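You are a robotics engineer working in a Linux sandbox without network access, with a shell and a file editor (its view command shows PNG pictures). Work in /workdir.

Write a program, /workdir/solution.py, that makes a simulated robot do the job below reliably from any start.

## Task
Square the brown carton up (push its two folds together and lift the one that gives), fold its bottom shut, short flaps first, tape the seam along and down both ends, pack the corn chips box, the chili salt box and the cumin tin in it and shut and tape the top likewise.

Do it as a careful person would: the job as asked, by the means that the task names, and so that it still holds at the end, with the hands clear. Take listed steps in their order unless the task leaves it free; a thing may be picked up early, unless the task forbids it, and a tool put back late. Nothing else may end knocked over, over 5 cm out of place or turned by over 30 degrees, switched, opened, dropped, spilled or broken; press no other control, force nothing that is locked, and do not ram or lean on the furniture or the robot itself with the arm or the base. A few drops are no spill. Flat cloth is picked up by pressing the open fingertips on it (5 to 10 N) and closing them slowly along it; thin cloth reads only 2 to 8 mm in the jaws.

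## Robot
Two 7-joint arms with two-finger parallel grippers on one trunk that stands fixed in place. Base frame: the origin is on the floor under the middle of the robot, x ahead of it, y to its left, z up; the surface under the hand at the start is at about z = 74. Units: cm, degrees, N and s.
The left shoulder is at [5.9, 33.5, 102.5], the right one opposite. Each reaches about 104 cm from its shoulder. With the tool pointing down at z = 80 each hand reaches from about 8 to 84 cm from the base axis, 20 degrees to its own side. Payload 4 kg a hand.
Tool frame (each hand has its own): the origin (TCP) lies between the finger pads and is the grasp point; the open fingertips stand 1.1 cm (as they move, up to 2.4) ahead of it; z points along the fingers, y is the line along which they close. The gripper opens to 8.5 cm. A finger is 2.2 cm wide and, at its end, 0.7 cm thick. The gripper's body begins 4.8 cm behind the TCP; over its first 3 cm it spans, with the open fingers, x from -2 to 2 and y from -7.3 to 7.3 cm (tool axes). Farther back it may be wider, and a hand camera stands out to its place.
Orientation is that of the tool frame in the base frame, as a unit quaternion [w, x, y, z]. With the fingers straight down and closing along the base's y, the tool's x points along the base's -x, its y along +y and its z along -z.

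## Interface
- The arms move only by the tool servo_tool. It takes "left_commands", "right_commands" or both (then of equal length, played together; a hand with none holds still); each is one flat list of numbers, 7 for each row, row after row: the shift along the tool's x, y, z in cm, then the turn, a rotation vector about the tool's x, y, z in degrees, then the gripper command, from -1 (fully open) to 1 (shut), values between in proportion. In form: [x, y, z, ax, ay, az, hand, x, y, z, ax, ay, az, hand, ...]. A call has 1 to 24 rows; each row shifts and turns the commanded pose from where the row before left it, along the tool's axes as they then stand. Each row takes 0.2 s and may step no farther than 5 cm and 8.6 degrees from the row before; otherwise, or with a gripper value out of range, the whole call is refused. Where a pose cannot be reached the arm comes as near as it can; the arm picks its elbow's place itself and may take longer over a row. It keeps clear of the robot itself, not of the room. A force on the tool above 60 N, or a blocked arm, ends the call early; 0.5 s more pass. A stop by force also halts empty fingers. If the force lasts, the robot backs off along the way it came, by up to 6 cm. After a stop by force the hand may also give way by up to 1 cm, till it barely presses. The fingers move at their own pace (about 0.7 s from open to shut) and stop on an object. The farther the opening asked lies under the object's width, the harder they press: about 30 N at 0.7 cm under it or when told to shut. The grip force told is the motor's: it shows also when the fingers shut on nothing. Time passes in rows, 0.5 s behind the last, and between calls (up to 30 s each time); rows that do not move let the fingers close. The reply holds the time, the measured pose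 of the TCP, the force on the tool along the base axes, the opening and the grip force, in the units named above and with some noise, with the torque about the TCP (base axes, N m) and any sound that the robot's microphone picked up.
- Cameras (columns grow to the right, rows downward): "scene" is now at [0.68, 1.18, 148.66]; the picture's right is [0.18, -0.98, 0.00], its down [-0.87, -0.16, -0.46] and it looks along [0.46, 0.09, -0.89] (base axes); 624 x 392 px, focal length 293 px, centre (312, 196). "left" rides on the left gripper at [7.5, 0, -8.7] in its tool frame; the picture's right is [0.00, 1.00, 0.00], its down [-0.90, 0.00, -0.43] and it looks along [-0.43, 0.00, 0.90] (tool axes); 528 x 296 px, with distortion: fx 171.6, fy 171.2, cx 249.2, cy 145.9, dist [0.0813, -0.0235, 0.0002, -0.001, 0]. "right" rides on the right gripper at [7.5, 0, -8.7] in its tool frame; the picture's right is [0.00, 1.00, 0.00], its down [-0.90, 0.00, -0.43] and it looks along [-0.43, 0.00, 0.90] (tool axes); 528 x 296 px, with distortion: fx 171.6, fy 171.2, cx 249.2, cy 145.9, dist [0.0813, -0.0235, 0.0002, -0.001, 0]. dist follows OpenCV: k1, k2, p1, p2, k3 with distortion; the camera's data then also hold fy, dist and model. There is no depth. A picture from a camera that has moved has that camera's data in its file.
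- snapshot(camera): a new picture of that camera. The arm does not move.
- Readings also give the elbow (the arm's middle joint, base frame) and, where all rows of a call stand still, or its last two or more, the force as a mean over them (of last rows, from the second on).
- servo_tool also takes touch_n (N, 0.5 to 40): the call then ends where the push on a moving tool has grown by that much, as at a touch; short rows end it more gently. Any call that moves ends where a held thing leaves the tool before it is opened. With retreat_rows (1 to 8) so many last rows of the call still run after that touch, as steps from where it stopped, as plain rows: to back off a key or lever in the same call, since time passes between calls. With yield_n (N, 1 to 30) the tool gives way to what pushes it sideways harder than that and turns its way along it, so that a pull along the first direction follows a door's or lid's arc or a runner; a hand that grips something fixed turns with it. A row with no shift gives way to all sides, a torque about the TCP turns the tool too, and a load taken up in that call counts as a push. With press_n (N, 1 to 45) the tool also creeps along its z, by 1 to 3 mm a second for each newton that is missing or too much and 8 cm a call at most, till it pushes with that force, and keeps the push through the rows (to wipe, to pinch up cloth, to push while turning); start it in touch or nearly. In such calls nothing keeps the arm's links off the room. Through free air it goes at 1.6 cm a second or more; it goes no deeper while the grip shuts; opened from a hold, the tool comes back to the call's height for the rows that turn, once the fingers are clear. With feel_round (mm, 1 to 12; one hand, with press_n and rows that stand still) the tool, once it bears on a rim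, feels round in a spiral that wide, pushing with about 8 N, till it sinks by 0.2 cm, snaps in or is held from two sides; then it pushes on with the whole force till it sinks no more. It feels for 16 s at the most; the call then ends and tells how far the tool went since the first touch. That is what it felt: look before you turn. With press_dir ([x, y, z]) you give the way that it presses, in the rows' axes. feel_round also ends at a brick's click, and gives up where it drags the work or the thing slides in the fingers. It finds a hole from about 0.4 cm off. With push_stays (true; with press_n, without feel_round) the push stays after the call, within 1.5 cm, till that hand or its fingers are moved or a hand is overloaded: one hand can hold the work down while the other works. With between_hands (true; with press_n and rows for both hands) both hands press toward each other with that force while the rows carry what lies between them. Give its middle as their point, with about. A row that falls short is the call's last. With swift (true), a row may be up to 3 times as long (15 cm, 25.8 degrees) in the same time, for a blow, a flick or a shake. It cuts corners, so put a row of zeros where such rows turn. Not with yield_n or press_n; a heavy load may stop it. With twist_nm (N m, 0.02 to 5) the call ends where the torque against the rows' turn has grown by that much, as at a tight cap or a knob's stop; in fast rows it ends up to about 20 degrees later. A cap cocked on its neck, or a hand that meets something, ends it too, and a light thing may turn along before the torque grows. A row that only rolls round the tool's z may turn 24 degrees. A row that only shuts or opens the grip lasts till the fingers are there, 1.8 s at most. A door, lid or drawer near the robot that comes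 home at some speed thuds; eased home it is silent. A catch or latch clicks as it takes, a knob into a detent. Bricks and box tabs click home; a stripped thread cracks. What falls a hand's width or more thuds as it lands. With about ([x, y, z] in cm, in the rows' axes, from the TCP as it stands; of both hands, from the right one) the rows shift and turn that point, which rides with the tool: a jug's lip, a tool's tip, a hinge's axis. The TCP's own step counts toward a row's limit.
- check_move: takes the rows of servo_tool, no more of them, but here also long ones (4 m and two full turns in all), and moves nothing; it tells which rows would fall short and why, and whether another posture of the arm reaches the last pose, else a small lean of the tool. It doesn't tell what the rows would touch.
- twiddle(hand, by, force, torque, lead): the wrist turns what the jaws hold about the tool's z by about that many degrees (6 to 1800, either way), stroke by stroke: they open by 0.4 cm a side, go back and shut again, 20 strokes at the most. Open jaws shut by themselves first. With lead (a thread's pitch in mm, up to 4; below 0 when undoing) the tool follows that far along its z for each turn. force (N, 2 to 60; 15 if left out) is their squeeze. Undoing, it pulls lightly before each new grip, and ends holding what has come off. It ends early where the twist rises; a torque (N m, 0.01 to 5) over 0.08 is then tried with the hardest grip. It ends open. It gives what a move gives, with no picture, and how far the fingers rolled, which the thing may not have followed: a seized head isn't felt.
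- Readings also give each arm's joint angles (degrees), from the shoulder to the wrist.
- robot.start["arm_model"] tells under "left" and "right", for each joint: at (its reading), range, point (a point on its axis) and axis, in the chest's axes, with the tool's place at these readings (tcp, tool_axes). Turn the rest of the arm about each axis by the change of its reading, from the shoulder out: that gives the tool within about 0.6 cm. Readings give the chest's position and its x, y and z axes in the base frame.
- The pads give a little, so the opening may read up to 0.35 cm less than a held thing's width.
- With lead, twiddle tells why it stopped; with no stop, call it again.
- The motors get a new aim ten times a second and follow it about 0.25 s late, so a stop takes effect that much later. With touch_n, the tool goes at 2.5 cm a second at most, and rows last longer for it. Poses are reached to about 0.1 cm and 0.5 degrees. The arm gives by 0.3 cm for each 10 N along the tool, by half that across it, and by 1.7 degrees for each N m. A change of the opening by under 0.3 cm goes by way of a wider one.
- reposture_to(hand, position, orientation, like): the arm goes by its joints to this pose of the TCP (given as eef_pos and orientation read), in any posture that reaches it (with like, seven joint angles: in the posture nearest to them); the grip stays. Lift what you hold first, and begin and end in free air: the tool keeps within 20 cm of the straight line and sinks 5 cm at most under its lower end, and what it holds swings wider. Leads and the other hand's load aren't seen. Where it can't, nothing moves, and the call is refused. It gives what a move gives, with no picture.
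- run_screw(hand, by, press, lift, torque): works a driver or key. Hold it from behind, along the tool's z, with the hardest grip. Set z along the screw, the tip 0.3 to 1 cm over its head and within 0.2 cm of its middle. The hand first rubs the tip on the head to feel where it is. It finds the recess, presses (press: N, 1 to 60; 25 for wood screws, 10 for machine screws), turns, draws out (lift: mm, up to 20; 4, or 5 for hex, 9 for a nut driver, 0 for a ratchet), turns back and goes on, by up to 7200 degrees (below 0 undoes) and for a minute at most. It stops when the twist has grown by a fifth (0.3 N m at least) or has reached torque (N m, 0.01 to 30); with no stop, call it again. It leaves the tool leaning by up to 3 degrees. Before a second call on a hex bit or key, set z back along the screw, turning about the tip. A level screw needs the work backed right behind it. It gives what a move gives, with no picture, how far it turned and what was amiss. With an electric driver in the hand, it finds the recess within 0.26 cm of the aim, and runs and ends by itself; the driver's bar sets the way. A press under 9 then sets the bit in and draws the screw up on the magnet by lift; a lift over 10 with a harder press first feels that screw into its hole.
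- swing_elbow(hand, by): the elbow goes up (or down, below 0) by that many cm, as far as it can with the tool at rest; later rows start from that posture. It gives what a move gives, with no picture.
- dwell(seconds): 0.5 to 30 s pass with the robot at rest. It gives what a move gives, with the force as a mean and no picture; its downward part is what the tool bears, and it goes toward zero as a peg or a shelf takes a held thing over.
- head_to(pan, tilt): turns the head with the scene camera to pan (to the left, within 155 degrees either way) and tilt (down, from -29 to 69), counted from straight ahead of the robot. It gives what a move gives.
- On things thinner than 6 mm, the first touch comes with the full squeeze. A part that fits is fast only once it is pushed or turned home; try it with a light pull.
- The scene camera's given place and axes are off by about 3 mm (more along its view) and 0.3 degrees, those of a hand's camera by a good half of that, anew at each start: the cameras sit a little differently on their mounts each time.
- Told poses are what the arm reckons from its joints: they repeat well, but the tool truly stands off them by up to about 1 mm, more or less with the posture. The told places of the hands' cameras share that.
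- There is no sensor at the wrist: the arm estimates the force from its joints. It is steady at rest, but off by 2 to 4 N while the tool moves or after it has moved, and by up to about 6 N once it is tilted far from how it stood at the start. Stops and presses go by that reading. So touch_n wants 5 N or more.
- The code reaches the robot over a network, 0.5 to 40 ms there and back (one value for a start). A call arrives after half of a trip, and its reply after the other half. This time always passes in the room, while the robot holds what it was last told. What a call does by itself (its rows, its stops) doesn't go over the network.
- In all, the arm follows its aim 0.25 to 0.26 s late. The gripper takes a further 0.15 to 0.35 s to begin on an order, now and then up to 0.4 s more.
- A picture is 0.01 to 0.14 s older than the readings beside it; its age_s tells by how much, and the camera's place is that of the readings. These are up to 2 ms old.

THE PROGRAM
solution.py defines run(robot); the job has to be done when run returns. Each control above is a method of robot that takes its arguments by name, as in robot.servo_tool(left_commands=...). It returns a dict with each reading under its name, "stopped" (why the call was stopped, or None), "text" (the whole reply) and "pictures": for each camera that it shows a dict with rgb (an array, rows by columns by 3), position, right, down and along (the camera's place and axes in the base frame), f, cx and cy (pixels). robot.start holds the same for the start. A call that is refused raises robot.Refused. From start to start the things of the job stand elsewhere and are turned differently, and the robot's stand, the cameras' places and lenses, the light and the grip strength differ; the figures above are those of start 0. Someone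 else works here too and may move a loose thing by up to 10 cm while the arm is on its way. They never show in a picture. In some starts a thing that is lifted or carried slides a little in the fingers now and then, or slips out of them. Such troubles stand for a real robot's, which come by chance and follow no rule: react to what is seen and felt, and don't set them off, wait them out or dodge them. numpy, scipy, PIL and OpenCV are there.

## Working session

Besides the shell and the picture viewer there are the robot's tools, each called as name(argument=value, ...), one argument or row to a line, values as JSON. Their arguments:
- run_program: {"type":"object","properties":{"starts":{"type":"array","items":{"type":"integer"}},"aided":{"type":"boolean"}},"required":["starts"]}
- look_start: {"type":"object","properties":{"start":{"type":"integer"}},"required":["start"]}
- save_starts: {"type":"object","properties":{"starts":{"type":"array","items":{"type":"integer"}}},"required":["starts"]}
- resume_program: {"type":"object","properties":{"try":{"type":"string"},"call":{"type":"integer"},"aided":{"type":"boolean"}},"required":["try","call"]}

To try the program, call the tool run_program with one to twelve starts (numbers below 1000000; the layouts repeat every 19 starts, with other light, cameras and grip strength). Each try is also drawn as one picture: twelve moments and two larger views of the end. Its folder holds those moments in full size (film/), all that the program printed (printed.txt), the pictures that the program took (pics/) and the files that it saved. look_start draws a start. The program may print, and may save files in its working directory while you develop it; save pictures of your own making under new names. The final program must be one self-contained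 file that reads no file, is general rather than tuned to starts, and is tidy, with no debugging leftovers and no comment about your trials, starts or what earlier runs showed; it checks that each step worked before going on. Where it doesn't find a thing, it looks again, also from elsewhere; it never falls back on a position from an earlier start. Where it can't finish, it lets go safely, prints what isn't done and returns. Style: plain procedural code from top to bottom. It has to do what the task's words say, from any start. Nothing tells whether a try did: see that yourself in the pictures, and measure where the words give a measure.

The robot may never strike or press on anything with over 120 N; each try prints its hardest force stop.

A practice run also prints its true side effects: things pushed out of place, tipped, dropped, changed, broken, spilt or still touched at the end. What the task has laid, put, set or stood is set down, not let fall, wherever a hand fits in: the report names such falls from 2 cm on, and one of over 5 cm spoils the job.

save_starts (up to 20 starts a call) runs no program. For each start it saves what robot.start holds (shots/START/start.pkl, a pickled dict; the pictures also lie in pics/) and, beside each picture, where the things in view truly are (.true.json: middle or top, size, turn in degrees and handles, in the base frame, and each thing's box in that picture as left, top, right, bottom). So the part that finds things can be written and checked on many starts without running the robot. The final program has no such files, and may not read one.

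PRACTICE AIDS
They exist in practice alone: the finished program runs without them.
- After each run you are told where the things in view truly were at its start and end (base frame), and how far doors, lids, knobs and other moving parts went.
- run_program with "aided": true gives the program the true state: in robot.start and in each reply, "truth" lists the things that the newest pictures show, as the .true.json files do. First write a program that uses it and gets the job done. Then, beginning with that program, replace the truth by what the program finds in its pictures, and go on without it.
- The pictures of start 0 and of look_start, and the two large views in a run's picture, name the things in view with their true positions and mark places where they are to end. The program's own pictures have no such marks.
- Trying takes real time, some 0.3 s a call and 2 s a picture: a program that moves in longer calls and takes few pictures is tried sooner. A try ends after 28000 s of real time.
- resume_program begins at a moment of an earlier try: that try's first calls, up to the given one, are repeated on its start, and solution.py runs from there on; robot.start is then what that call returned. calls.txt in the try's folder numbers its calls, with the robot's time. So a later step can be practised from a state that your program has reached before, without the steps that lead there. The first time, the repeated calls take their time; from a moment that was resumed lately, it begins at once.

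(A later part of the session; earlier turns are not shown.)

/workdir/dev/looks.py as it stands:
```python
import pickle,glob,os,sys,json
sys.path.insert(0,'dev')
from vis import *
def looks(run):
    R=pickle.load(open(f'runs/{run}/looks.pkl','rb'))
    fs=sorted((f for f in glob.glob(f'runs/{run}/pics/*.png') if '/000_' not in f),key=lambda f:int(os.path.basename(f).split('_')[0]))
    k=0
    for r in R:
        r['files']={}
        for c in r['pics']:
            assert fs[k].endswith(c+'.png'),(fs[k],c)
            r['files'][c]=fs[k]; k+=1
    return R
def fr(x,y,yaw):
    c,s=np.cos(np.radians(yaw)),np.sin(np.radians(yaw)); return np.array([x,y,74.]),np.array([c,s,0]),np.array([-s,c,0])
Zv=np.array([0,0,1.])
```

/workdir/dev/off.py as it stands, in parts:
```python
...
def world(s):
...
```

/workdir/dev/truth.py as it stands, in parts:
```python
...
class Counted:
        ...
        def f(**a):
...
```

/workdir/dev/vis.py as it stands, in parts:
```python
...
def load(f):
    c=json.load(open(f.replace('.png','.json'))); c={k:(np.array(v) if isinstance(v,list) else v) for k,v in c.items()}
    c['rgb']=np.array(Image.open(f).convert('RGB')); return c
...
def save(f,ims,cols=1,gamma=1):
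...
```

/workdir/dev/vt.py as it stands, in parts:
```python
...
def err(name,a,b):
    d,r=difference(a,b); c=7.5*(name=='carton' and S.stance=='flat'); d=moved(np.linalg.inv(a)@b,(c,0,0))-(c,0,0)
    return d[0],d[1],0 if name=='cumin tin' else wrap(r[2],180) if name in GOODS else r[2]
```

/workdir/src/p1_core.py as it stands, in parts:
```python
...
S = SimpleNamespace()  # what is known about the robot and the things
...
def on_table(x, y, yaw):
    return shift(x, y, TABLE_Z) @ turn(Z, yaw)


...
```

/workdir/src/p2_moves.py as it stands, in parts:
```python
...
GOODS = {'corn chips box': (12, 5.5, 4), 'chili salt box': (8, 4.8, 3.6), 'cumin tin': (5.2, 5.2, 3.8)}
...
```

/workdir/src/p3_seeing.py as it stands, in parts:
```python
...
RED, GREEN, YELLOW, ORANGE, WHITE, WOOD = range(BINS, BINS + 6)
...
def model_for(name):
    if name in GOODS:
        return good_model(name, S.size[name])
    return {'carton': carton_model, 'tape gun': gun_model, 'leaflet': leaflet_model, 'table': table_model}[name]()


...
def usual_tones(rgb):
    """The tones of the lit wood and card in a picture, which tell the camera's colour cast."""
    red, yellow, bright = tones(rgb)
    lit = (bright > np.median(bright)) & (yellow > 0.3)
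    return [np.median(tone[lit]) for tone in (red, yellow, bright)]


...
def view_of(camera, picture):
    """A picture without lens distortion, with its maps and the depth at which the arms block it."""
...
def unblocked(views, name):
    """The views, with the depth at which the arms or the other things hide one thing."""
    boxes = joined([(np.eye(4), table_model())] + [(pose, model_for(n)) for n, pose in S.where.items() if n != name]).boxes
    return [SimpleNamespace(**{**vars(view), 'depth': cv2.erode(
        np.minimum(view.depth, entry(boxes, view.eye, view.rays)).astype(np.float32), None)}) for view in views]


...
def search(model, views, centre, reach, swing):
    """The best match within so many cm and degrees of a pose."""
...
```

```bash
cd /workdir; ls shots/0 shots/0/pics; cat dev/mont.py; python3 dev/mont.py view/a.png 0.75 4 $(for i in 0 1 2 3 7 9 10 11 14 16 17 18; do ls shots/$i/pics/*scene.png; done); cat dev/t1.py; cat shots/0/pics/*scene.true.json | head -c 2500
```

```text
shots/0:
pics
start.pkl

shots/0/pics:
000_left.json
000_left.png
000_left.true.json
000_right.json
000_right.png
000_right.true.json
000_scene.json
000_scene.png
000_scene.true.json
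import sys,glob,os
from PIL import Image, ImageDraw
# usage: mont.py out scale cols files...
out,sc,cols=sys.argv[1],float(sys.argv[2]),int(sys.argv[3]); fs=sys.argv[4:]
ims=[]
for f in fs:
    crop=None
    if ':' in f: f,c=f.split(':'); crop=tuple(map(int,c.split(',')))
    im=Image.open(f).convert('RGB')
    if crop: im=im.crop(crop)
    im=im.resize((int(im.width*sc),int(im.height*sc)),Image.LANCZOS)
    ImageDraw.Draw(im).text((3,3),os.path.basename(f),fill=(0,255,255))
    ims.append(im)
w=max(i.width for i in ims);h=max(i.height for i in ims)
W=Image.new('RGB',(w*min(cols,len(ims)),h*((len(ims)+cols-1)//cols)))
for j,im in enumerate(ims): W.paste(im,(w*(j%cols),h*(j//cols)))
W.save(out)
exec(open('dev/off.py').read()); exec(open('src/p5_steps.py').read())
fr=lambda f: 'NONE' if f is None else f'({f[0,3]:.0f},{f[1,3]:.0f},{yaw_of(f):.0f})'
_fg=first_good
def first_good(frames,plans,*a,**k):
    n=[0]
    def P(f): n[0]+=1; return plans(f)
    f=_fg(frames,P,*a,**k); global info
    info=fr(f)+(f' m{min(mark_of(p) for p in plans(f)):.2f}' if f is not None else '')+f' n{n[0]}'; return f
def set_aside(name,carton):
    global info
    i=info; f=choose_spot(name,carton); out.append('ASIDE-'+name[:5]+info); S.where[name]=f; info=i
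for s in map(int,sys.argv[1:]):
    world(s); t=time.time(); out=[]; S.stance='flat'
    try:
        m=mark_of(best_plan(opening_options(S.where['carton']),['carton'])); out.append(f'open{m:.2f}')
        if m<0.45:
            f=choose_flat_place(.5)
            if f is None: S.where['tape gun']=choose_gun_place(); out.append('GUN'); f=make_way(lambda:choose_flat_place(.1))
            out.append('flat'+info); carton_is('flat',f)
        carton_is('lying',S.where['carton']@shift(11.3,0,0))
        f=make_way(lambda:choose_rolling_place([('lying','bottom',-90)])); out.append('roll'+info); carton_is('bottom',f)
        f=make_way(choose_sealing_place); out.append('seal'+info); carton_is('bottom',f)
        S.where['tape gun']=choose_gun_place(); out.append('gun'+info)
        f=make_way(lambda:choose_rolling_place([('bottom','lying',90),('lying','top',90)])); out.append('roll'+info); carton_is('top',f)
        f=choose_packing_place(list(GOODS)); out.append('pack'+info); carton_is('top',f)
        for n in GOODS: del S.where[n]
        f=choose_sealing_place(); out.append('seal'+info)
    except Exception as e: out.append(repr(e)[:60])
    print(s,f'{time.time()-t:.0f}s',' '.join(out),flush=True)
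{"time_s": 0.0, "things": [{"name": "brown carton", "centre": [39.3, -9.0, 74.2], "size": [22.0, 10.1, 0.4], "yaw": -102.0, "tilt": 0, "foot_top_z": [74.0, 74.3]}, {"name": "corn chips box", "centre": [27.6, 12.2, 76.0], "size": [12.0, 5.5, 4.0], "yaw": -76.0, "tilt": 0, "foot_top_z": [74.0, 78.0], "box": [266, 213, 313, 239]}, {"name": "brown carton inside", "top": [35.0, -8.1, 81.8], "size": [20.8, 13.8], "yaw": -102.0}, {"name": "chili salt box", "centre": [40.7, 17.2, 75.8], "size": [8.0, 4.8, 3.6], "yaw": 5.0, "tilt": 0, "foot_top_z": [74.0, 77.6], "box": [272, 166, 294, 197]}, {"name": "cumin tin", "centre": [50.2, 10.6, 75.9], "size": [5.2, 5.2, 3.8], "yaw": -141.0, "tilt": 0, "foot_top_z": [74.0, 77.8], "box": [303, 148, 321, 169]}, {"name": "brown carton back top flap", "centre": [44.9, -25.5, 75.1], "handles": [[47.8, -26.2, 75.1]], "moves": "turns", "axis": [0.21, 0.98, 0.0], "pivot": [41.2, -24.7, 75.1], "now": 0.0, "shut_open": [90.0, 0.0], "box": [393, 172, 473, 220]}, {"name": "brown carton back wall", "centre": [36.2, -23.7, 75.1], "moves": "turns", "axis": [-0.98, 0.21, 0.0], "pivot": [33.9, -34.4, 74.9], "now": 178.0, "shut_open": [90.0, 0.0], "box": [381, 192, 471, 254]}, {"name": "brown carton front top flap", "centre": [48.0, -10.9, 74.2], "handles": [[50.9, -11.5, 74.2]], "moves": "turns", "axis": [-0.21, -0.98, 0.0], "pivot": [44.3, -10.1, 74.2], "now": 0.0, "shut_open": [90.0, 0.0], "box": [354, 158, 399, 192]}, {"name": "brown carton left top flap", "centre": [48.4, -7.4, 74.8], "handles": [[51.3, -8.0, 74.8]], "moves": "turns", "axis": [0.21, 0.98, -0.03], "pivot": [44.6, -6.6, 74.8], "now": 0.0, "shut_open": [90.0, 0.0], "box": [343, 158, 398, 193]}, {"name": "brown carton left wall", "centre": [40.1, -5.6, 74.8], "moves": "turns", "axis": [-0.98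, 0.21, 0.0], "pivot": [38.5, -12.9, 74.9], "now": 2.0, "shut_open": [90.0, 0.0], "box": [330, 177, 391, 222]}, {"name": "brown carton back bottom flap", "centre": [27.5, -21.8, 75.1], "handles": [[23.9, -24.7, 75.1]], "moves": "turns", "axis": [-0.21, -0.98, 0.0], "pivot": [31.2, -22.6, 75.1], "now": 0.0, "shut_open": [90.0, 0.0], "box": [374, 223, 462, 281]}, {"name": "brown carton front bottom flap", "centre": [30.7, -7.2, 74.2], "handles": [[28.5, -3.0, 74.2]], "moves": "turns", "axis": [0.21, 0.98, 0.0], "pivot": [34.4, -8.0, 74.2], "now": 0.0, "shut_open": [90.0, 0.0], "box": [321, 224, 397, 259]}, {"name": "red tape gun", "centre": [47.4, -52.3, 76.9], "size": [30.7, 12.5, 5.8], "y
```

View /workdir/view/a.png

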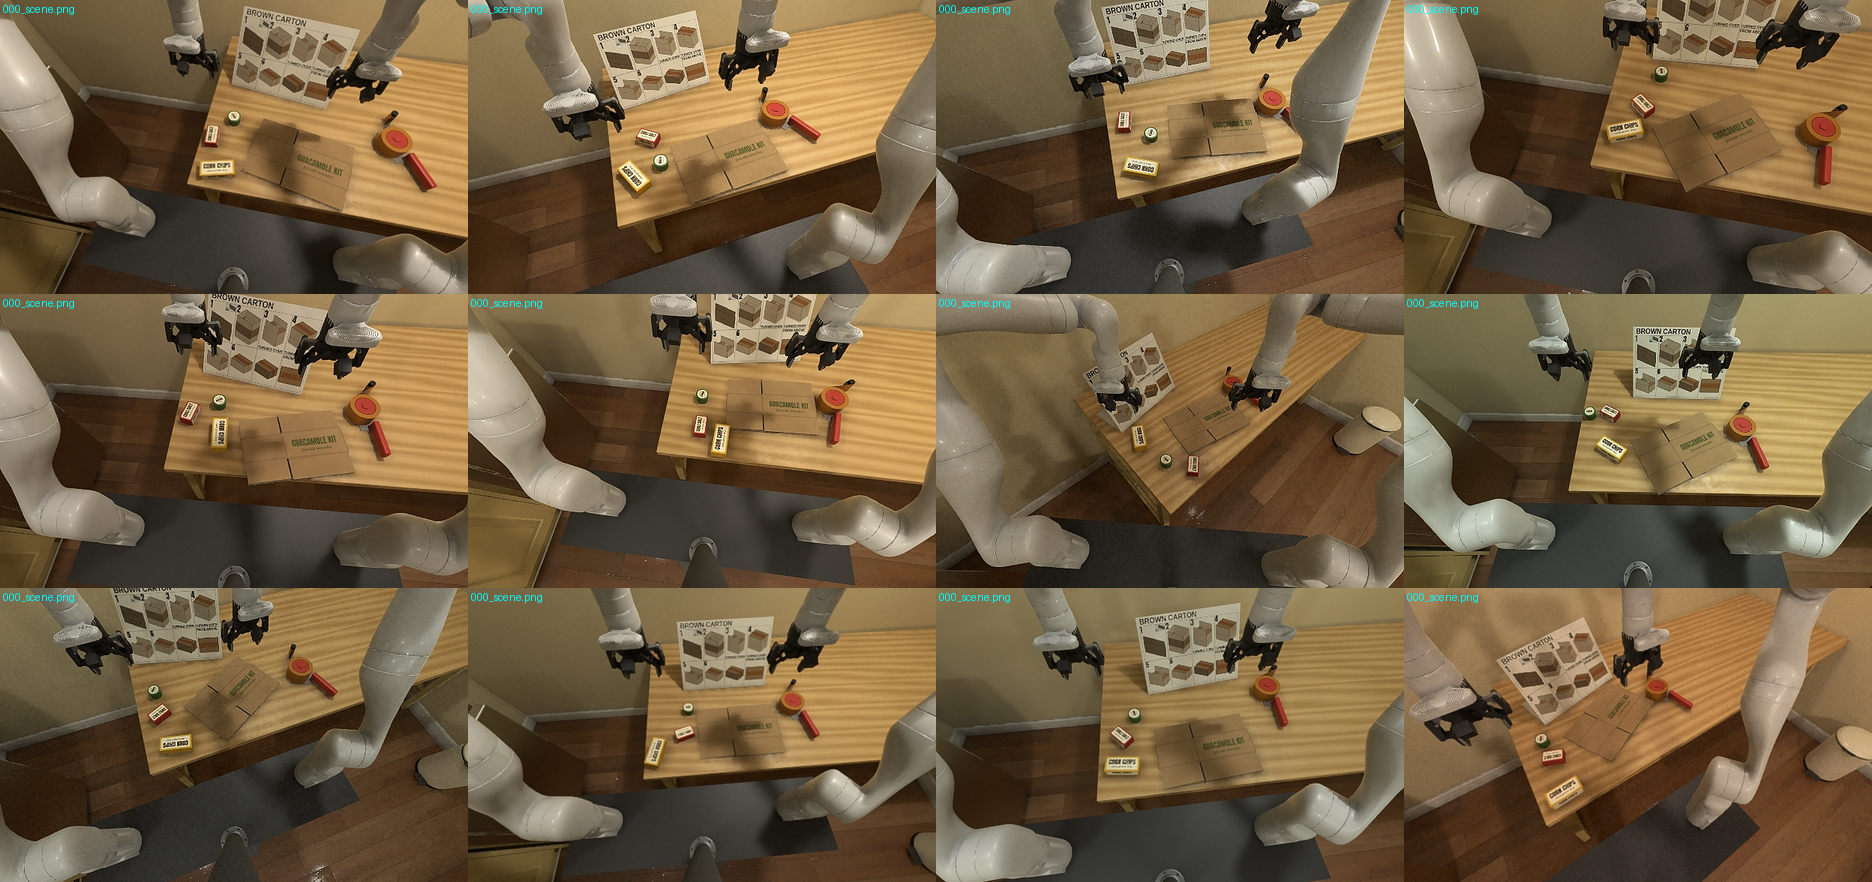

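```bash
cd /workdir; cat > dev/g1.py <<'EOF'
exec(open('dev/vt.py').read())
for s in map(int,sys.argv[1:]):
    world(s); true=dict(S.where); true['table']=S.table; S.where={}; S.stance='flat'
    st=S.last; S.usual={c:usual_tones(p['rgb']) for c,p in st['pictures'].items()}
    V=[view_of(c,p) for c,p in st['pictures'].items()]; out=[]
    for n in ['leaflet','tape gun','carton',*GOODS,'table']:
        t=time.time(); U=unblocked(V,n); m=model_for(n)
        if n=='table': f=search(m,U,on_table(28,15,-80),30,60)
        else: f=search(m,U,on_table(62,-18,-90),52,{'cumin tin':0,'tape gun':180}.get(n,90))
        if n!='table' and f.quality>.15: S.where[n]=f.pose
        e=err(n,true[n],f.pose) if n in true else (9,9,9)
        out.append(f'{n[:5]} q{f.quality:.2f} s{f.seen:.0f} e{np.hypot(e[0],e[1]):.1f}/{e[2]:.0f} {time.time()-t:.0f}s')
    print(s,' | '.join(out),flush=True)
EOF
(OMP_NUM_THREADS=1 python3 dev/g1.py 0 1 2 3 4 5 6 7 8 9 > /tmp/a.txt 2>&1 &) ; OMP_NUM_THREADS=1 python3 dev/g1.py 10 11 12 13 14 15 16 17 18 > /tmp/b.txt 2>&1; sleep 20; cat /tmp/a.txt /tmp/b.txt
```

```text
0 leafl q0.54 s206 e0.2/1 3s | tape  q0.62 s424 e0.4/-1 12s | carto q0.48 s407 e0.3/-1 2s | corn  q0.39 s162 e0.7/1 8s | chili q0.30 s386 e0.0/0 5s | cumin q0.49 s426 e0.1/0 0s | table q0.45 s210 e12.7/-0 0s
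1 leafl q0.58 s163 e3.1/0 2s | tape  q0.50 s464 e0.2/-1 12s | carto q0.62 s643 e0.2/-0 2s | corn  q0.35 s706 e0.0/-1 8s | chili q0.39 s456 e0.1/-1 4s | cumin q0.51 s424 e0.1/0 0s | table q0.68 s266 e0.8/-0 0s
2 leafl q0.45 s170 e0.7/-1 2s | tape  q0.44 s268 e0.2/1 12s | carto q0.47 s481 e0.3/-1 2s | corn  q0.35 s279 e0.5/1 7s | chili q0.31 s348 e0.1/-1 4s | cumin q0.50 s379 e0.2/0 0s | table q0.70 s104 e0.4/0 1s
3 leafl q0.32 s221 e47.5/87 2s | tape  q0.50 s445 e0.2/-1 13s | carto q0.43 s537 e0.2/-0 2s | corn  q0.31 s572 e0.1/-0 7s | chili q0.32 s490 e0.1/1 4s | cumin q0.48 s419 e0.1/0 0s | table q0.49 s100 e0.5/-1 0s
4 leafl q0.56 s234 e0.4/-1 2s | tape  q0.58 s466 e0.3/-1 13s | carto q0.55 s373 e0.3/-0 2s | corn  q0.26 s338 e0.2/-3 7s | chili q0.23 s472 e0.3/-1 5s | cumin q0.40 s432 e0.0/0 0s | table q0.29 s248 e16.3/-0 1s
5 leafl q0.53 s204 e0.2/-0 2s | tape  q0.63 s482 e0.2/-0 13s | carto q0.64 s542 e0.1/0 2s | corn  q0.49 s622 e0.2/-0 8s | chili q0.46 s490 e0.1/-0 5s | cumin q0.57 s426 e0.1/0 0s | table q0.32 s256 e25.2/-1 0s
6 leafl q0.47 s290 e0.2/0 2s | tape  q0.50 s406 e0.1/0 12s | carto q0.44 s505 e0.2/-0 2s | corn  q0.09 s424 e38.6/25 7s | chili q0.30 s302 e0.2/-1 4s | cumin q0.41 s419 e0.1/0 0s | table q0.48 s99 e0.7/-1 0s
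7 leafl q0.65 s218 e0.2/0 2s | tape  q0.52 s464 e0.2/-0 11s | carto q0.58 s514 e0.2/1 1s | corn  q0.50 s595 e0.0/1 6s | chili q0.42 s478 e0.1/1 4s | cumin q0.60 s426 e0.1/0 0s | table q0.56 s194 e0.3/0 0s
8 leafl q0.54 s146 e0.2/1 2s | tape  q0.52 s486 e0.3/0 11s | carto q0.40 s561 e0.4/-1 1s | corn  q0.27 s409 e0.5/0 7s | chili q0.29 s502 e0.4/1 4s | cumin q0.41 s424 e0.3/0 0s | table q0.68 s123 e0.3/-1 0s
10 leafl q0.40 s176 e0.3/1 2s | tape  q0.53 s174 e1.5/-13 12s | carto q0.49 s537 e0.2/-0 2s | corn  q0.27 s694 e0.1/-1 7s | chili q0.29 s442 e0.2/-0 4s | cumin q0.36 s416 e0.1/0 0s | table q0.56 s166 e0.4/-1 0s
11 leafl q0.58 s193 e0.7/-0 2s | tape  q0.63 s425 e0.2/0 12s | carto q0.55 s451 e0.2/1 2s | corn  q0.38 s556 e0.3/1 8s | chili q0.41 s493 e0.2/-1 4s | cumin q0.50 s403 e0.1/0 0s | table q0.73 s118 e0.3/0 1s
12 leafl q0.58 s229 e0.3/0 2s | tape  q0.50 s464 e0.1/-0 11s | carto q0.49 s455 e0.3/-1 2s | corn  q0.31 s256 e0.5/-1 7s | chili q0.37 s436 e0.3/-1 5s | cumin q0.54 s428 e0.3/0 0s | table q0.40 s224 e10.4/-1 0s
13 leafl q0.52 s218 e0.2/-0 2s | tape  q0.53 s464 e0.3/-1 12s | carto q0.60 s417 e0.3/-1 2s | corn  q0.38 s187 e0.5/-2 7s | chili q0.38 s508 e0.1/-0 5s | cumin q0.56 s426 e0.1/0 0s | table q0.43 s252 e14.1/1 1s
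14 leafl q0.48 s138 e0.2/0 2s | tape  q0.54 s412 e0.2/-0 13s | carto q0.54 s606 e0.1/0 2s | corn  q0.20 s342 e0.4/1 8s | chili q0.41 s508 e0.2/0 5s | cumin q0.56 s434 e0.3/0 0s | table q0.44 s244 e10.3/-1 0s
15 leafl q0.50 s242 e0.2/-1 2s | tape  q0.57 s462 e0.4/0 13s | carto q0.58 s470 e0.1/-1 2s | corn  q0.41 s596 e0.2/-1 8s | chili q0.41 s404 e0.1/-0 4s | cumin q0.52 s426 e0.2/0 0s | table q0.71 s108 e0.3/0 1s
16 leafl q0.49 s258 e0.2/0 2s | tape  q0.52 s468 e0.2/0 13s | carto q0.55 s607 e0.3/0 2s | corn  q0.27 s444 e0.0/-0 7s | chili q0.36 s484 e0.1/-1 4s | cumin q0.44 s428 e0.3/0 0s | table q0.38 s246 e8.0/-0 0s
17 leafl q0.53 s210 e0.3/0 2s | tape  q0.59 s426 e0.2/-0 12s | carto q0.47 s434 e0.3/-1 2s | corn  q0.22 s305 e0.3/0 7s | chili q0.40 s508 e0.2/-0 4s | cumin q0.54 s420 e0.2/0 0s | table q0.45 s248 e13.7/0 1s
18 leafl q0.45 s176 e6.4/5 2s | tape  q0.58 s398 e0.4/-0 11s | carto q0.51 s660 e0.3/-0 1s | corn  q0.37 s626 e0.1/-1 6s | chili q0.42 s493 e0.2/0 4s | cumin q0.54 s421 e0.1/0 0s | table q0.59 s279 e0.1/0 0s
```

```bash
cd /workdir; cat > /tmp/q.py <<'EOF'
exec(open('dev/vt.py').read())
ims=[]
for s in (6,14,17,3):
    world(s); st=S.last; S.usual={c:usual_tones(p['rgb']) for c,p in st['pictures'].items()}
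    for c in ('scene','left'):
        p=st['pictures'][c]; v=view_of(c,p)
        K=np.array([[p['f'],0,p['cx']],[0,p.get('fy',p['f']),p['cy']],[0,0,1]]); v.rgb=cv2.undistort(p['rgb'],K,np.array(p.get('dist',np.zeros(5)),float))
        a=cv2.resize(v.rgb,(470,296)); b=cv2.resize((np.dstack([v.maps[YELLOW],v.maps[WOOD]*.6,v.maps[WHITE]])*255).astype(np.uint8),(470,296))
        ims+=[a,b]; print(s,c,np.round(S.usual[c],2))
save('view/a.png',ims,4)
EOF
python3 /tmp/q.py
```

```text
6 scene [0.21 0.43 4.81]
6 left [0.21 0.44 4.91]
14 scene [0.21 0.44 4.69]
14 left [0.25 0.44 4.67]
17 scene [0.19 0.43 4.79]
17 left [0.27 0.45 4.72]
3 scene [0.26 0.49 4.71]
3 left [0.24 0.45 4.56]
```

View /workdir/view/a.png

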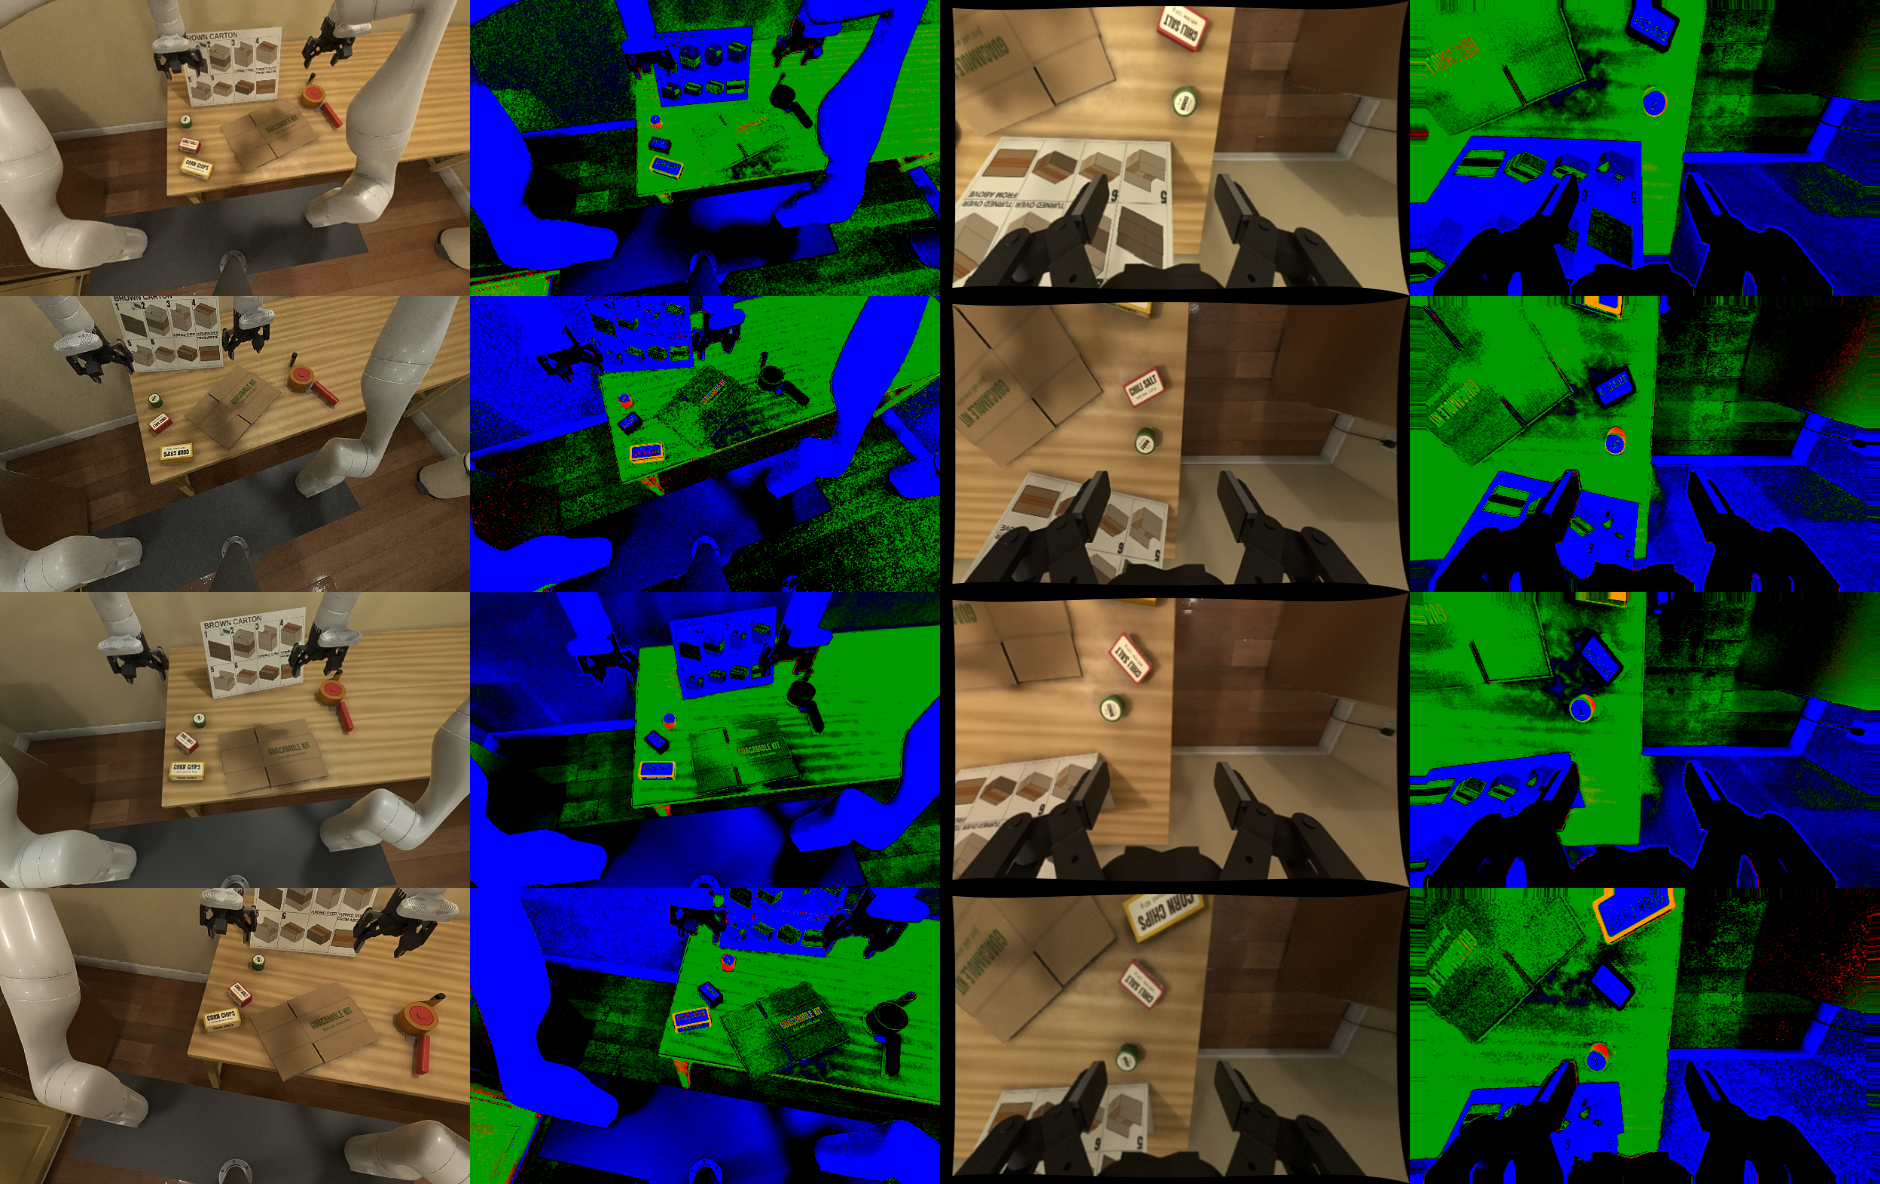

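```bash
cd /workdir; ls runs | tail -20 | tr '\n' ' '; grep -h -E "moved \[|off by" runs/0[45]*/printed.txt | grep -v "tape gun moved" | cut -c1-120 | sort | uniq | head -40; echo; grep -E "tape gun moved.*in None" runs/0[45]*/printed.txt | cut -c1-140 | head -20
```

```text
048_start0 049_start0 050_start1 050_start2 050_start3 050_start4 051_start20 051_start21 051_start25 051_start28 051_start29 051_start30 052_start20 053_start20 054_start20 055_start20 056_start20 057_start20 058_start20 059_start20    ! carton leaflet moved [-0.3 11.2  0. ] in None #228
   ! carton leaflet moved [-2.7  2.5  0. ] in None #248
   ! carton leaflet moved [-2.8  4.2  0. ] in None #247
   ! carton leaflet moved [-6.2  4.6  0. ] in None #356
   ! carton leaflet moved [1.3 0.2 0. ] in None #40
   ! chili salt box moved [ 0.   0.  -0.6] in left #537
   ! chili salt box moved [ 0.   0.1 -0.5] in left #357
   ! chili salt box moved [ 0.   0.1 -0.6] in left #511
   ! chili salt box moved [ 0.  -0.  -0.6] in left #535
   ! chili salt box moved [ 0.  -0.  -0.8] in left #353
   ! chili salt box moved [-0.   0.  -0.6] in left #163
   ! chili salt box moved [-0.   0.  -0.8] in left #533
   ! chili salt box moved [-0.  -0.  -0.6] in left #165
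   ! chili salt box moved [-0.  -0.  -0.6] in left #355
   ! chili salt box moved [-0.  -0.  -0.6] in left #513
   ! chili salt box moved [-0.  -0.  -0.7] in left #509
   ! chili salt box moved [-0.5  0.   0. ] in left #487
   ! chili salt box moved [-0.6 -0.1 -0.1] in left #470
   ! corn chips box moved [ 0.   0.  -0.6] in left #537
   ! corn chips box moved [ 0.   0.1 -0.5] in left #357
   ! corn chips box moved [ 0.   0.1 -0.6] in left #511
   ! corn chips box moved [ 0.  -0.  -0.5] in left #355
   ! corn chips box moved [ 0.  -0.  -0.5] in left #509
   ! corn chips box moved [ 0.  -0.  -0.6] in left #535
   ! corn chips box moved [ 0.  -0.  -0.7] in left #353
   ! corn chips box moved [ 0.  -0.  -0.8] in left #353
   ! corn chips box moved [ 0.1  0.  -0.9] in left #337
   ! corn chips box moved [-0.   0.  -0.6] in left #163
   ! corn chips box moved [-0.   0.  -0.6] in left #341
   ! corn chips box moved [-0.   0.  -0.6] in left #471
   ! corn chips box moved [-0.   0.  -0.7] in left #161
   ! corn chips box moved [-0.   0.  -0.7] in left #351
   ! corn chips box moved [-0.   0.  -0.8] in left #533
   ! corn chips box moved [-0.  -0.  -0.5] in left #488
   ! corn chips box moved [-0.  -0.  -0.6] in left #165
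   ! corn chips box moved [-0.  -0.  -0.6] in left #355
   ! corn chips box moved [-0.  -0.  -0.6] in left #513
   ! corn chips box moved [-0.  -0.  -0.7] in left #509
   ! corn chips box moved [-0.1 -0.  -0.5] in left #339
   ! corn chips box moved [-0.2 -0.  -0.5] in left #513
```

```bash
cd /workdir; cut -c1-150 runs/051_start30/printed.txt | grep -v "^r \|^felt" | head -90
```

```text
missing []
   ! red tape gun moved [-0.1  0.   1.4] in right #24
   gun centre in its believed frame [ 0.4 -0.  -1. ] w 2.2
   ! red tape gun moved [ 0.2 -0.  -0.6] in right #29
   ! red tape gun moved [ 0.1  0.  -0.4] in right #35
   gun centre in its believed frame [ 0.3 -0.1 -0. ] w 2.2
   ! red tape gun moved [-0.2 -0.1  0.4] in right #250
LEFT stopped in row 4 (left hand): the held thing left the tool; the commanded pose is now the measured o 281
cut -43 [12.53, 0.01, -5.32] #299 t525 [34.3 -10.5 86.6] y-130 t90 wL90 [ 2  1 16] [-1 -6 -4] snap
   ! chili salt box moved [-0.5  0.   0. ] in left #487
   ! corn chips box moved [-0.  -0.  -0.5] in left #488
   ! corn chips box moved [-0.  -0.  -0.7] in left #509
   ! chili salt box moved [-0.  -0.  -0.7] in left #509
   ! corn chips box moved [ 0.   0.1 -0.6] in left #511
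   ! chili salt box moved [ 0.   0.1 -0.6] in left #511
   ! corn chips box moved [-0.  -0.  -0.6] in left #513
   ! chili salt box moved [-0.  -0.  -0.6] in left #513
   gun centre in its believed frame [ 0.2 -0.1 -0.1] w 2.2
   ! red tape gun moved [-0.2  0.   0.4] in right #634
LEFT stopped in row 4 (left hand): the held thing left the tool; the commanded pose is now the measured o 662
cut -43 [12.39, -0.06, -5.16] #681 t1191 [46.1 -19.8 79.2] y-130 t90 wL90 [ 2  2 19] [-2 -6 -3] snap
DONE #717 t1241 [46.1 -19.8 79.2] y-130 t90  [ 0  0 -1] [ 2 -3  0] 
```

```bash
cd /workdir; cut -c1-150 runs/051_start25/printed.txt | grep -v "^r \|^felt" | grep -i -B2 -A3 "tin\|LEFT" | tail -32; ls runs/051_start25; grep -n -i "left the tool\|thud" runs/051_start25/calls.txt | cut -c1-200 | head; sed -n 3,6p runs/051_start25/calls.txt | cut -c1-200; python3 - <<'EOF'
import pickle
for s in range(19):
    st=pickle.load(open(f'shots/{s}/start.pkl','rb')); print(s,[round(x) for x in st['left_eef_pos']],[round(x) for x in st['right_eef_pos']],st['head pan, tilt'] if 'head pan, tilt' in st else list(st), end=' | ')
EOF
```

```text
   ! red tape gun moved [-0.2  0.   0.5] in right #221
   ! red tape gun moved [-0.3 -0.1 -0.3] in right #227
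LEFT stopped in row 5 (left hand): the held thing left the tool; the commanded pose is now the measured o 258
cut -43 [11.99, -0.23, -5.32] #278 t500 [34.8 -10.8 86.6] y-131 t90 wL91 [ 1  3 17] [-2 -6 -6] snap
   ! red tape gun moved [0.5 0.2 0. ] in right #287
not in view carton
not in view carton
   ! chili salt box moved [-0.6 -0.1 -0.1] in left #470
   ! corn chips box moved [-0.   0.  -0.6] in left #471
   gun centre in its believed frame [-0.  -0.5  0.3] w 2.2
   ! red tape gun moved [-0.5  0.2  0.3] in right #602
   ! red tape gun moved [-0.4 -0.3  0.2] in right #604
   ! red tape gun moved [ 0.3 -0.3 -0.4] in right #605
LEFT stopped in row 4 (left hand): the held thing left the tool; the commanded pose is now the measured o 638
   ! red tape gun moved [ 0.4 -0.2 -0. ] in right #642
cut -46 [11.84, -0.12, -5.4] #658 t1160 [46.2 -20.6 79.2] y-130 t90 wL90 [-2  5 17] [-1 -4 -7] snap
   ! red tape gun moved [0.3 0.5 0.3] in right #668
calls.txt
film
film.png
looks.pkl
pics
printed.txt
solution.py
3 4.2 s head_to
4 6.5 s reposture_to
5 8.7 s reposture_to
6 10.6 s reposture_to
0 [50, 22, 98] [49, -24, 98] [10.6, 62.4] | 1 [44, 12, 104] [47, -28, 107] [-17.1, 54.9] | 2 [46, 6, 100] [51, -47, 101] [-13.8, 63.6] | 3 [53, 12, 100] [49, -24, 105] [10.4, 64.1] | 4 [52, 17, 103] [49, -22, 101] [13.1, 67.2] | 5 [45, 9, 104] [47, -27, 104] [-6.8, 60.3] | 6 [54, 8, 101] [50, -38, 103] [-8.6, 63.3] | 7 [52, 15, 102] [43, -17, 106] [4.7, 63.1] | 8 [45, 9, 106] [54, -33, 100] [-10.0, 66.3] | 9 [45, 11, 108] [49, -24, 102] [7.1, 66.4] | 10 [50, 21, 98] [50, -22, 102] [4.1, 55.3] | 11 [50, 22, 103] [51, -19, 104] [1.4, 60.7] | 12 [52, 17, 102] [48, -26, 100] [7.4, 59.6] | 13 [50, 22, 99] [49, -23, 107] [-13.3, 61.8] | 14 [52, 17, 103] [49, -24, 100] [-20.2, 66.1] | 15 [53, 12, 101] [47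, -27, 108] [-14.7, 58.5] | 16 [44, 14, 108] [45, -31, 105] [-4.5, 62.5] | 17 [51, 19, 103] [47, -28, 104] [-6.6, 59.8] | 18 [45, 9, 108] [43, -33, 107] [-33.5, 54.9] | 
```

```bash
cd /workdir; python3 - <<'EOF'
import sys; sys.path.insert(0,'dev')
from looks import *
R=looks('051_start25')
for i,r in enumerate(R):
    t=r['truth'].get('cumin tin')
    if i>24 and t: print(i,r['tag'],r['pics'],t['centre'],t['tilt'],{h:np.round(r['pose'][h][:3,3]).tolist() for h in r['pose']})
EOF
sed -n 455,480p runs/051_start25/calls.txt | tr '\n' ';'; ls -d runs/*start25 runs/*start6
```

```text
26 locate carton {'scene': 391, 'left': 392, 'right': 393} [52.6, 12.9, 75.9] 0 {'left': [44.0, -3.0, 95.0], 'right': [42.0, -33.0, 95.0]}
27 locate carton {'scene': 400, 'left': 401, 'right': 402} [52.6, 12.9, 75.9] 0 {'left': [48.0, -4.0, 95.0], 'right': [29.0, -27.0, 95.0]}
28 locate carton {'scene': 414, 'left': 415, 'right': 416} [52.6, 12.9, 75.9] 0 {'left': [34.0, -11.0, 99.0], 'right': [42.0, -18.0, 99.0]}
29 bent {'scene': 429, 'left': 430, 'right': 431} [52.6, 12.9, 75.9] 0 {'left': [29.0, -7.0, 99.0], 'right': [47.0, -22.0, 99.0]}
30 locate corn chips box {'scene': 439, 'left': 440, 'right': 441} [52.6, 12.9, 75.9] 0 {'left': [30.0, 11.0, 88.0], 'right': [40.0, -46.0, 114.0]}
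31 set {'scene': 455, 'left': 456, 'right': 457} [52.6, 12.9, 75.9] 0 {'left': [36.0, -14.0, 98.0], 'right': [40.0, -46.0, 114.0]}
32 locate chili salt box {'scene': 463, 'left': 464, 'right': 465} [52.6, 12.9, 75.9] 0 {'left': [40.0, 12.0, 87.0], 'right': [40.0, -46.0, 114.0]}
33 set {'scene': 476, 'left': 477, 'right': 478} [52.6, 12.9, 75.9] 0 {'left': [40.0, -17.0, 98.0], 'right': [40.0, -46.0, 114.0]}
34 locate cumin tin {'scene': 482, 'left': 483, 'right': 484} [52.6, 12.9, 75.9] 0 {'left': [53.0, 13.0, 88.0], 'right': [40.0, -46.0, 114.0]}
35 set {'scene': 499, 'left': 500, 'right': 501} [47.5, 9.5, 76.6] 89 {'left': [35.0, -12.0, 97.0], 'right': [40.0, -46.0, 114.0]}
36 locate carton {'scene': 511, 'left': 512, 'right': 513} [47.5, 9.5, 76.6] 89 {'left': [48.0, -4.0, 95.0], 'right': [29.0, -27.0, 95.0]}
37 locate carton {'scene': 520, 'left': 521, 'right': 522} [47.5, 9.5, 76.6] 89 {'left': [50.0, -4.0, 95.0], 'right': [31.0, -27.0, 95.0]}
38 locate carton {'scene': 527, 'left': 528, 'right': 529} [47.5, 9.5, 76.6] 89 {'left': [50.0, -3.0, 97.0], 'right': [30.0, -26.0, 97.0]}
39 bent {'scene': 545, 'left': 546, 'right': 547} [47.5, 9.5, 76.6] 89 {'left': [44.0, -10.0, 97.0], 'right': [36.0, -20.0, 97.0]}
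40 locate carton {'scene': 563, 'left': 564, 'right': 565} [47.5, 9.5, 76.6] 89 {'left': [27.0, -4.0, 93.0], 'right': [54.0, -26.0, 93.0]}
41 bent {'scene': 580, 'left': 581, 'right': 582} [47.5, 9.5, 76.6] 89 {'left': [36.0, -11.0, 99.0], 'right': [44.0, -18.0, 99.0]}
42 locate tape gun {'scene': 592, 'left': 593, 'right': 594} [47.5, 9.5, 76.6] 89 {'left': [36.0, -11.0, 99.0], 'right': [50.0, -77.0, 86.0]}
43 grip {'right': 598} [47.5, 9.5, 76.6] 89 {'left': [36.0, -11.0, 99.0], 'right': [50.0, -77.0, 91.0]}
44 locate carton {'scene': 609, 'left': 610, 'right': 611} [47.5, 9.5, 76.6] 89 {'left': [37.0, -19.0, 95.0], 'right': [51.0, -3.0, 101.0]}
45 taped {'scene': 662, 'left': 663, 'right': 664} [47.5, 9.5, 76.6] 89 {'left': [43.0, -11.0, 95.0], 'right': [24.0, -36.0, 98.0]}
46 locate tape gun {'scene': 681, 'left': 682, 'right': 683} [47.5, 9.5, 76.6] 89 {'left': [43.0, -11.0, 95.0], 'right': [50.0, -52.0, 89.0]}
47 end {'scene': 693, 'left': 694, 'right': 695} [47.5, 9.5, 76.6] 89 {'left': [36.0, 34.0, 106.0], 'right': [36.0, -50.0, 106.0]}
455 798.0 s snapshot;456 798.0 s snapshot;457 798.1 s snapshot;458 799.7 s reposture_to;459 802.0 s reposture_to;460 804.0 s reposture_to;461 806.0 s reposture_to;462 807.8 s servo_tool;463 807.9 s snapshot;464 807.9 s snapshot;465 807.9 s snapshot;466 810.8 s servo_tool;467 813.2 s servo_tool;468 818.6 s servo_tool;469 821.9 s servo_tool;470 825.5 s servo_tool;471 827.0 s servo_tool;472 828.4 s servo_tool;473 829.7 s servo_tool;474 833.1 s servo_tool;475 837.0 s servo_tool;476 837.0 s snapshot;477 837.1 s snapshot;478 837.1 s snapshot;479 839.4 s reposture_to;480 841.1 s reposture_to;runs/051_start25ls: cannot access 'runs/*start6': No such file or directory
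```

```bash
cd /workdir; python3 - <<'EOF'
import pickle,numpy as np
def hit(s,u,v,z=74):
    p=pickle.load(open(f'shots/{s}/start.pkl','rb'))['pictures']['scene']; r=np.array(p['along'])+np.array(p['right'])*(u-p['cx'])/p['f']+np.array(p['down'])*(v-p['cy'])/p['f']; e=np.array(p['position']); return np.round(e+r*(z-e[2])/r[2])
print(hit(11,253,76),hit(11,600,80),hit(17,(1240-936)/.75*0+ (1400-936)/.75,(628-588)/.75),hit(10,(1365-936)/.75,(330-294)/.75))
EOF
cat dev/vis.py | head -20
```

```text
[103.  28.  74.] [ 104. -122.   74.] [  98. -141.   74.] [ 170. -141.   74.]
import numpy as np, json, cv2
from PIL import Image
def load(f):
    c=json.load(open(f.replace('.png','.json'))); c={k:(np.array(v) if isinstance(v,list) else v) for k,v in c.items()}
    c['rgb']=np.array(Image.open(f).convert('RGB')); return c
def project(c,P):
    d=np.asarray(P,float)-c['position']; z=d@c['along']; x=d@c['right']/z; y=d@c['down']/z
    if 'dist' in c:
        k1,k2,p1,p2,k3=c['dist']; r=x*x+y*y; s=1+k1*r+k2*r*r+k3*r**3
        x,y=x*s+2*p1*x*y+p2*(r+2*x*x), y*s+p1*(r+2*y*y)+2*p2*x*y
        x=np.where(r>4.0,99,x)
    x=np.where(z>0,x,99)
    return np.stack([c['cx']+c['f']*x,c['cy']+c.get('fy',c['f'])*y],-1)
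def ray(c,uv):
    K=np.array([[c['f'],0,c['cx']],[0,c.get('fy',c['f']),c['cy']],[0,0,1.]])
    x,y=cv2.undistortPointsIter(np.array([[uv]],float),K,c.get('dist',np.zeros(5)),None,None,(3,50,1e-9))[0,0]
    d=c['along']+x*c['right']+y*c['down']; return d/np.linalg.norm(d)
def ortho(c,o,a,b,ra,rb,s=20,grid=0):
    """plane through o spanned by a (columns) and b (up)"""
    A=np.arange(ra[0],ra[1],1/s); B=np.arange(rb[1],rb[0],-1/s)
```

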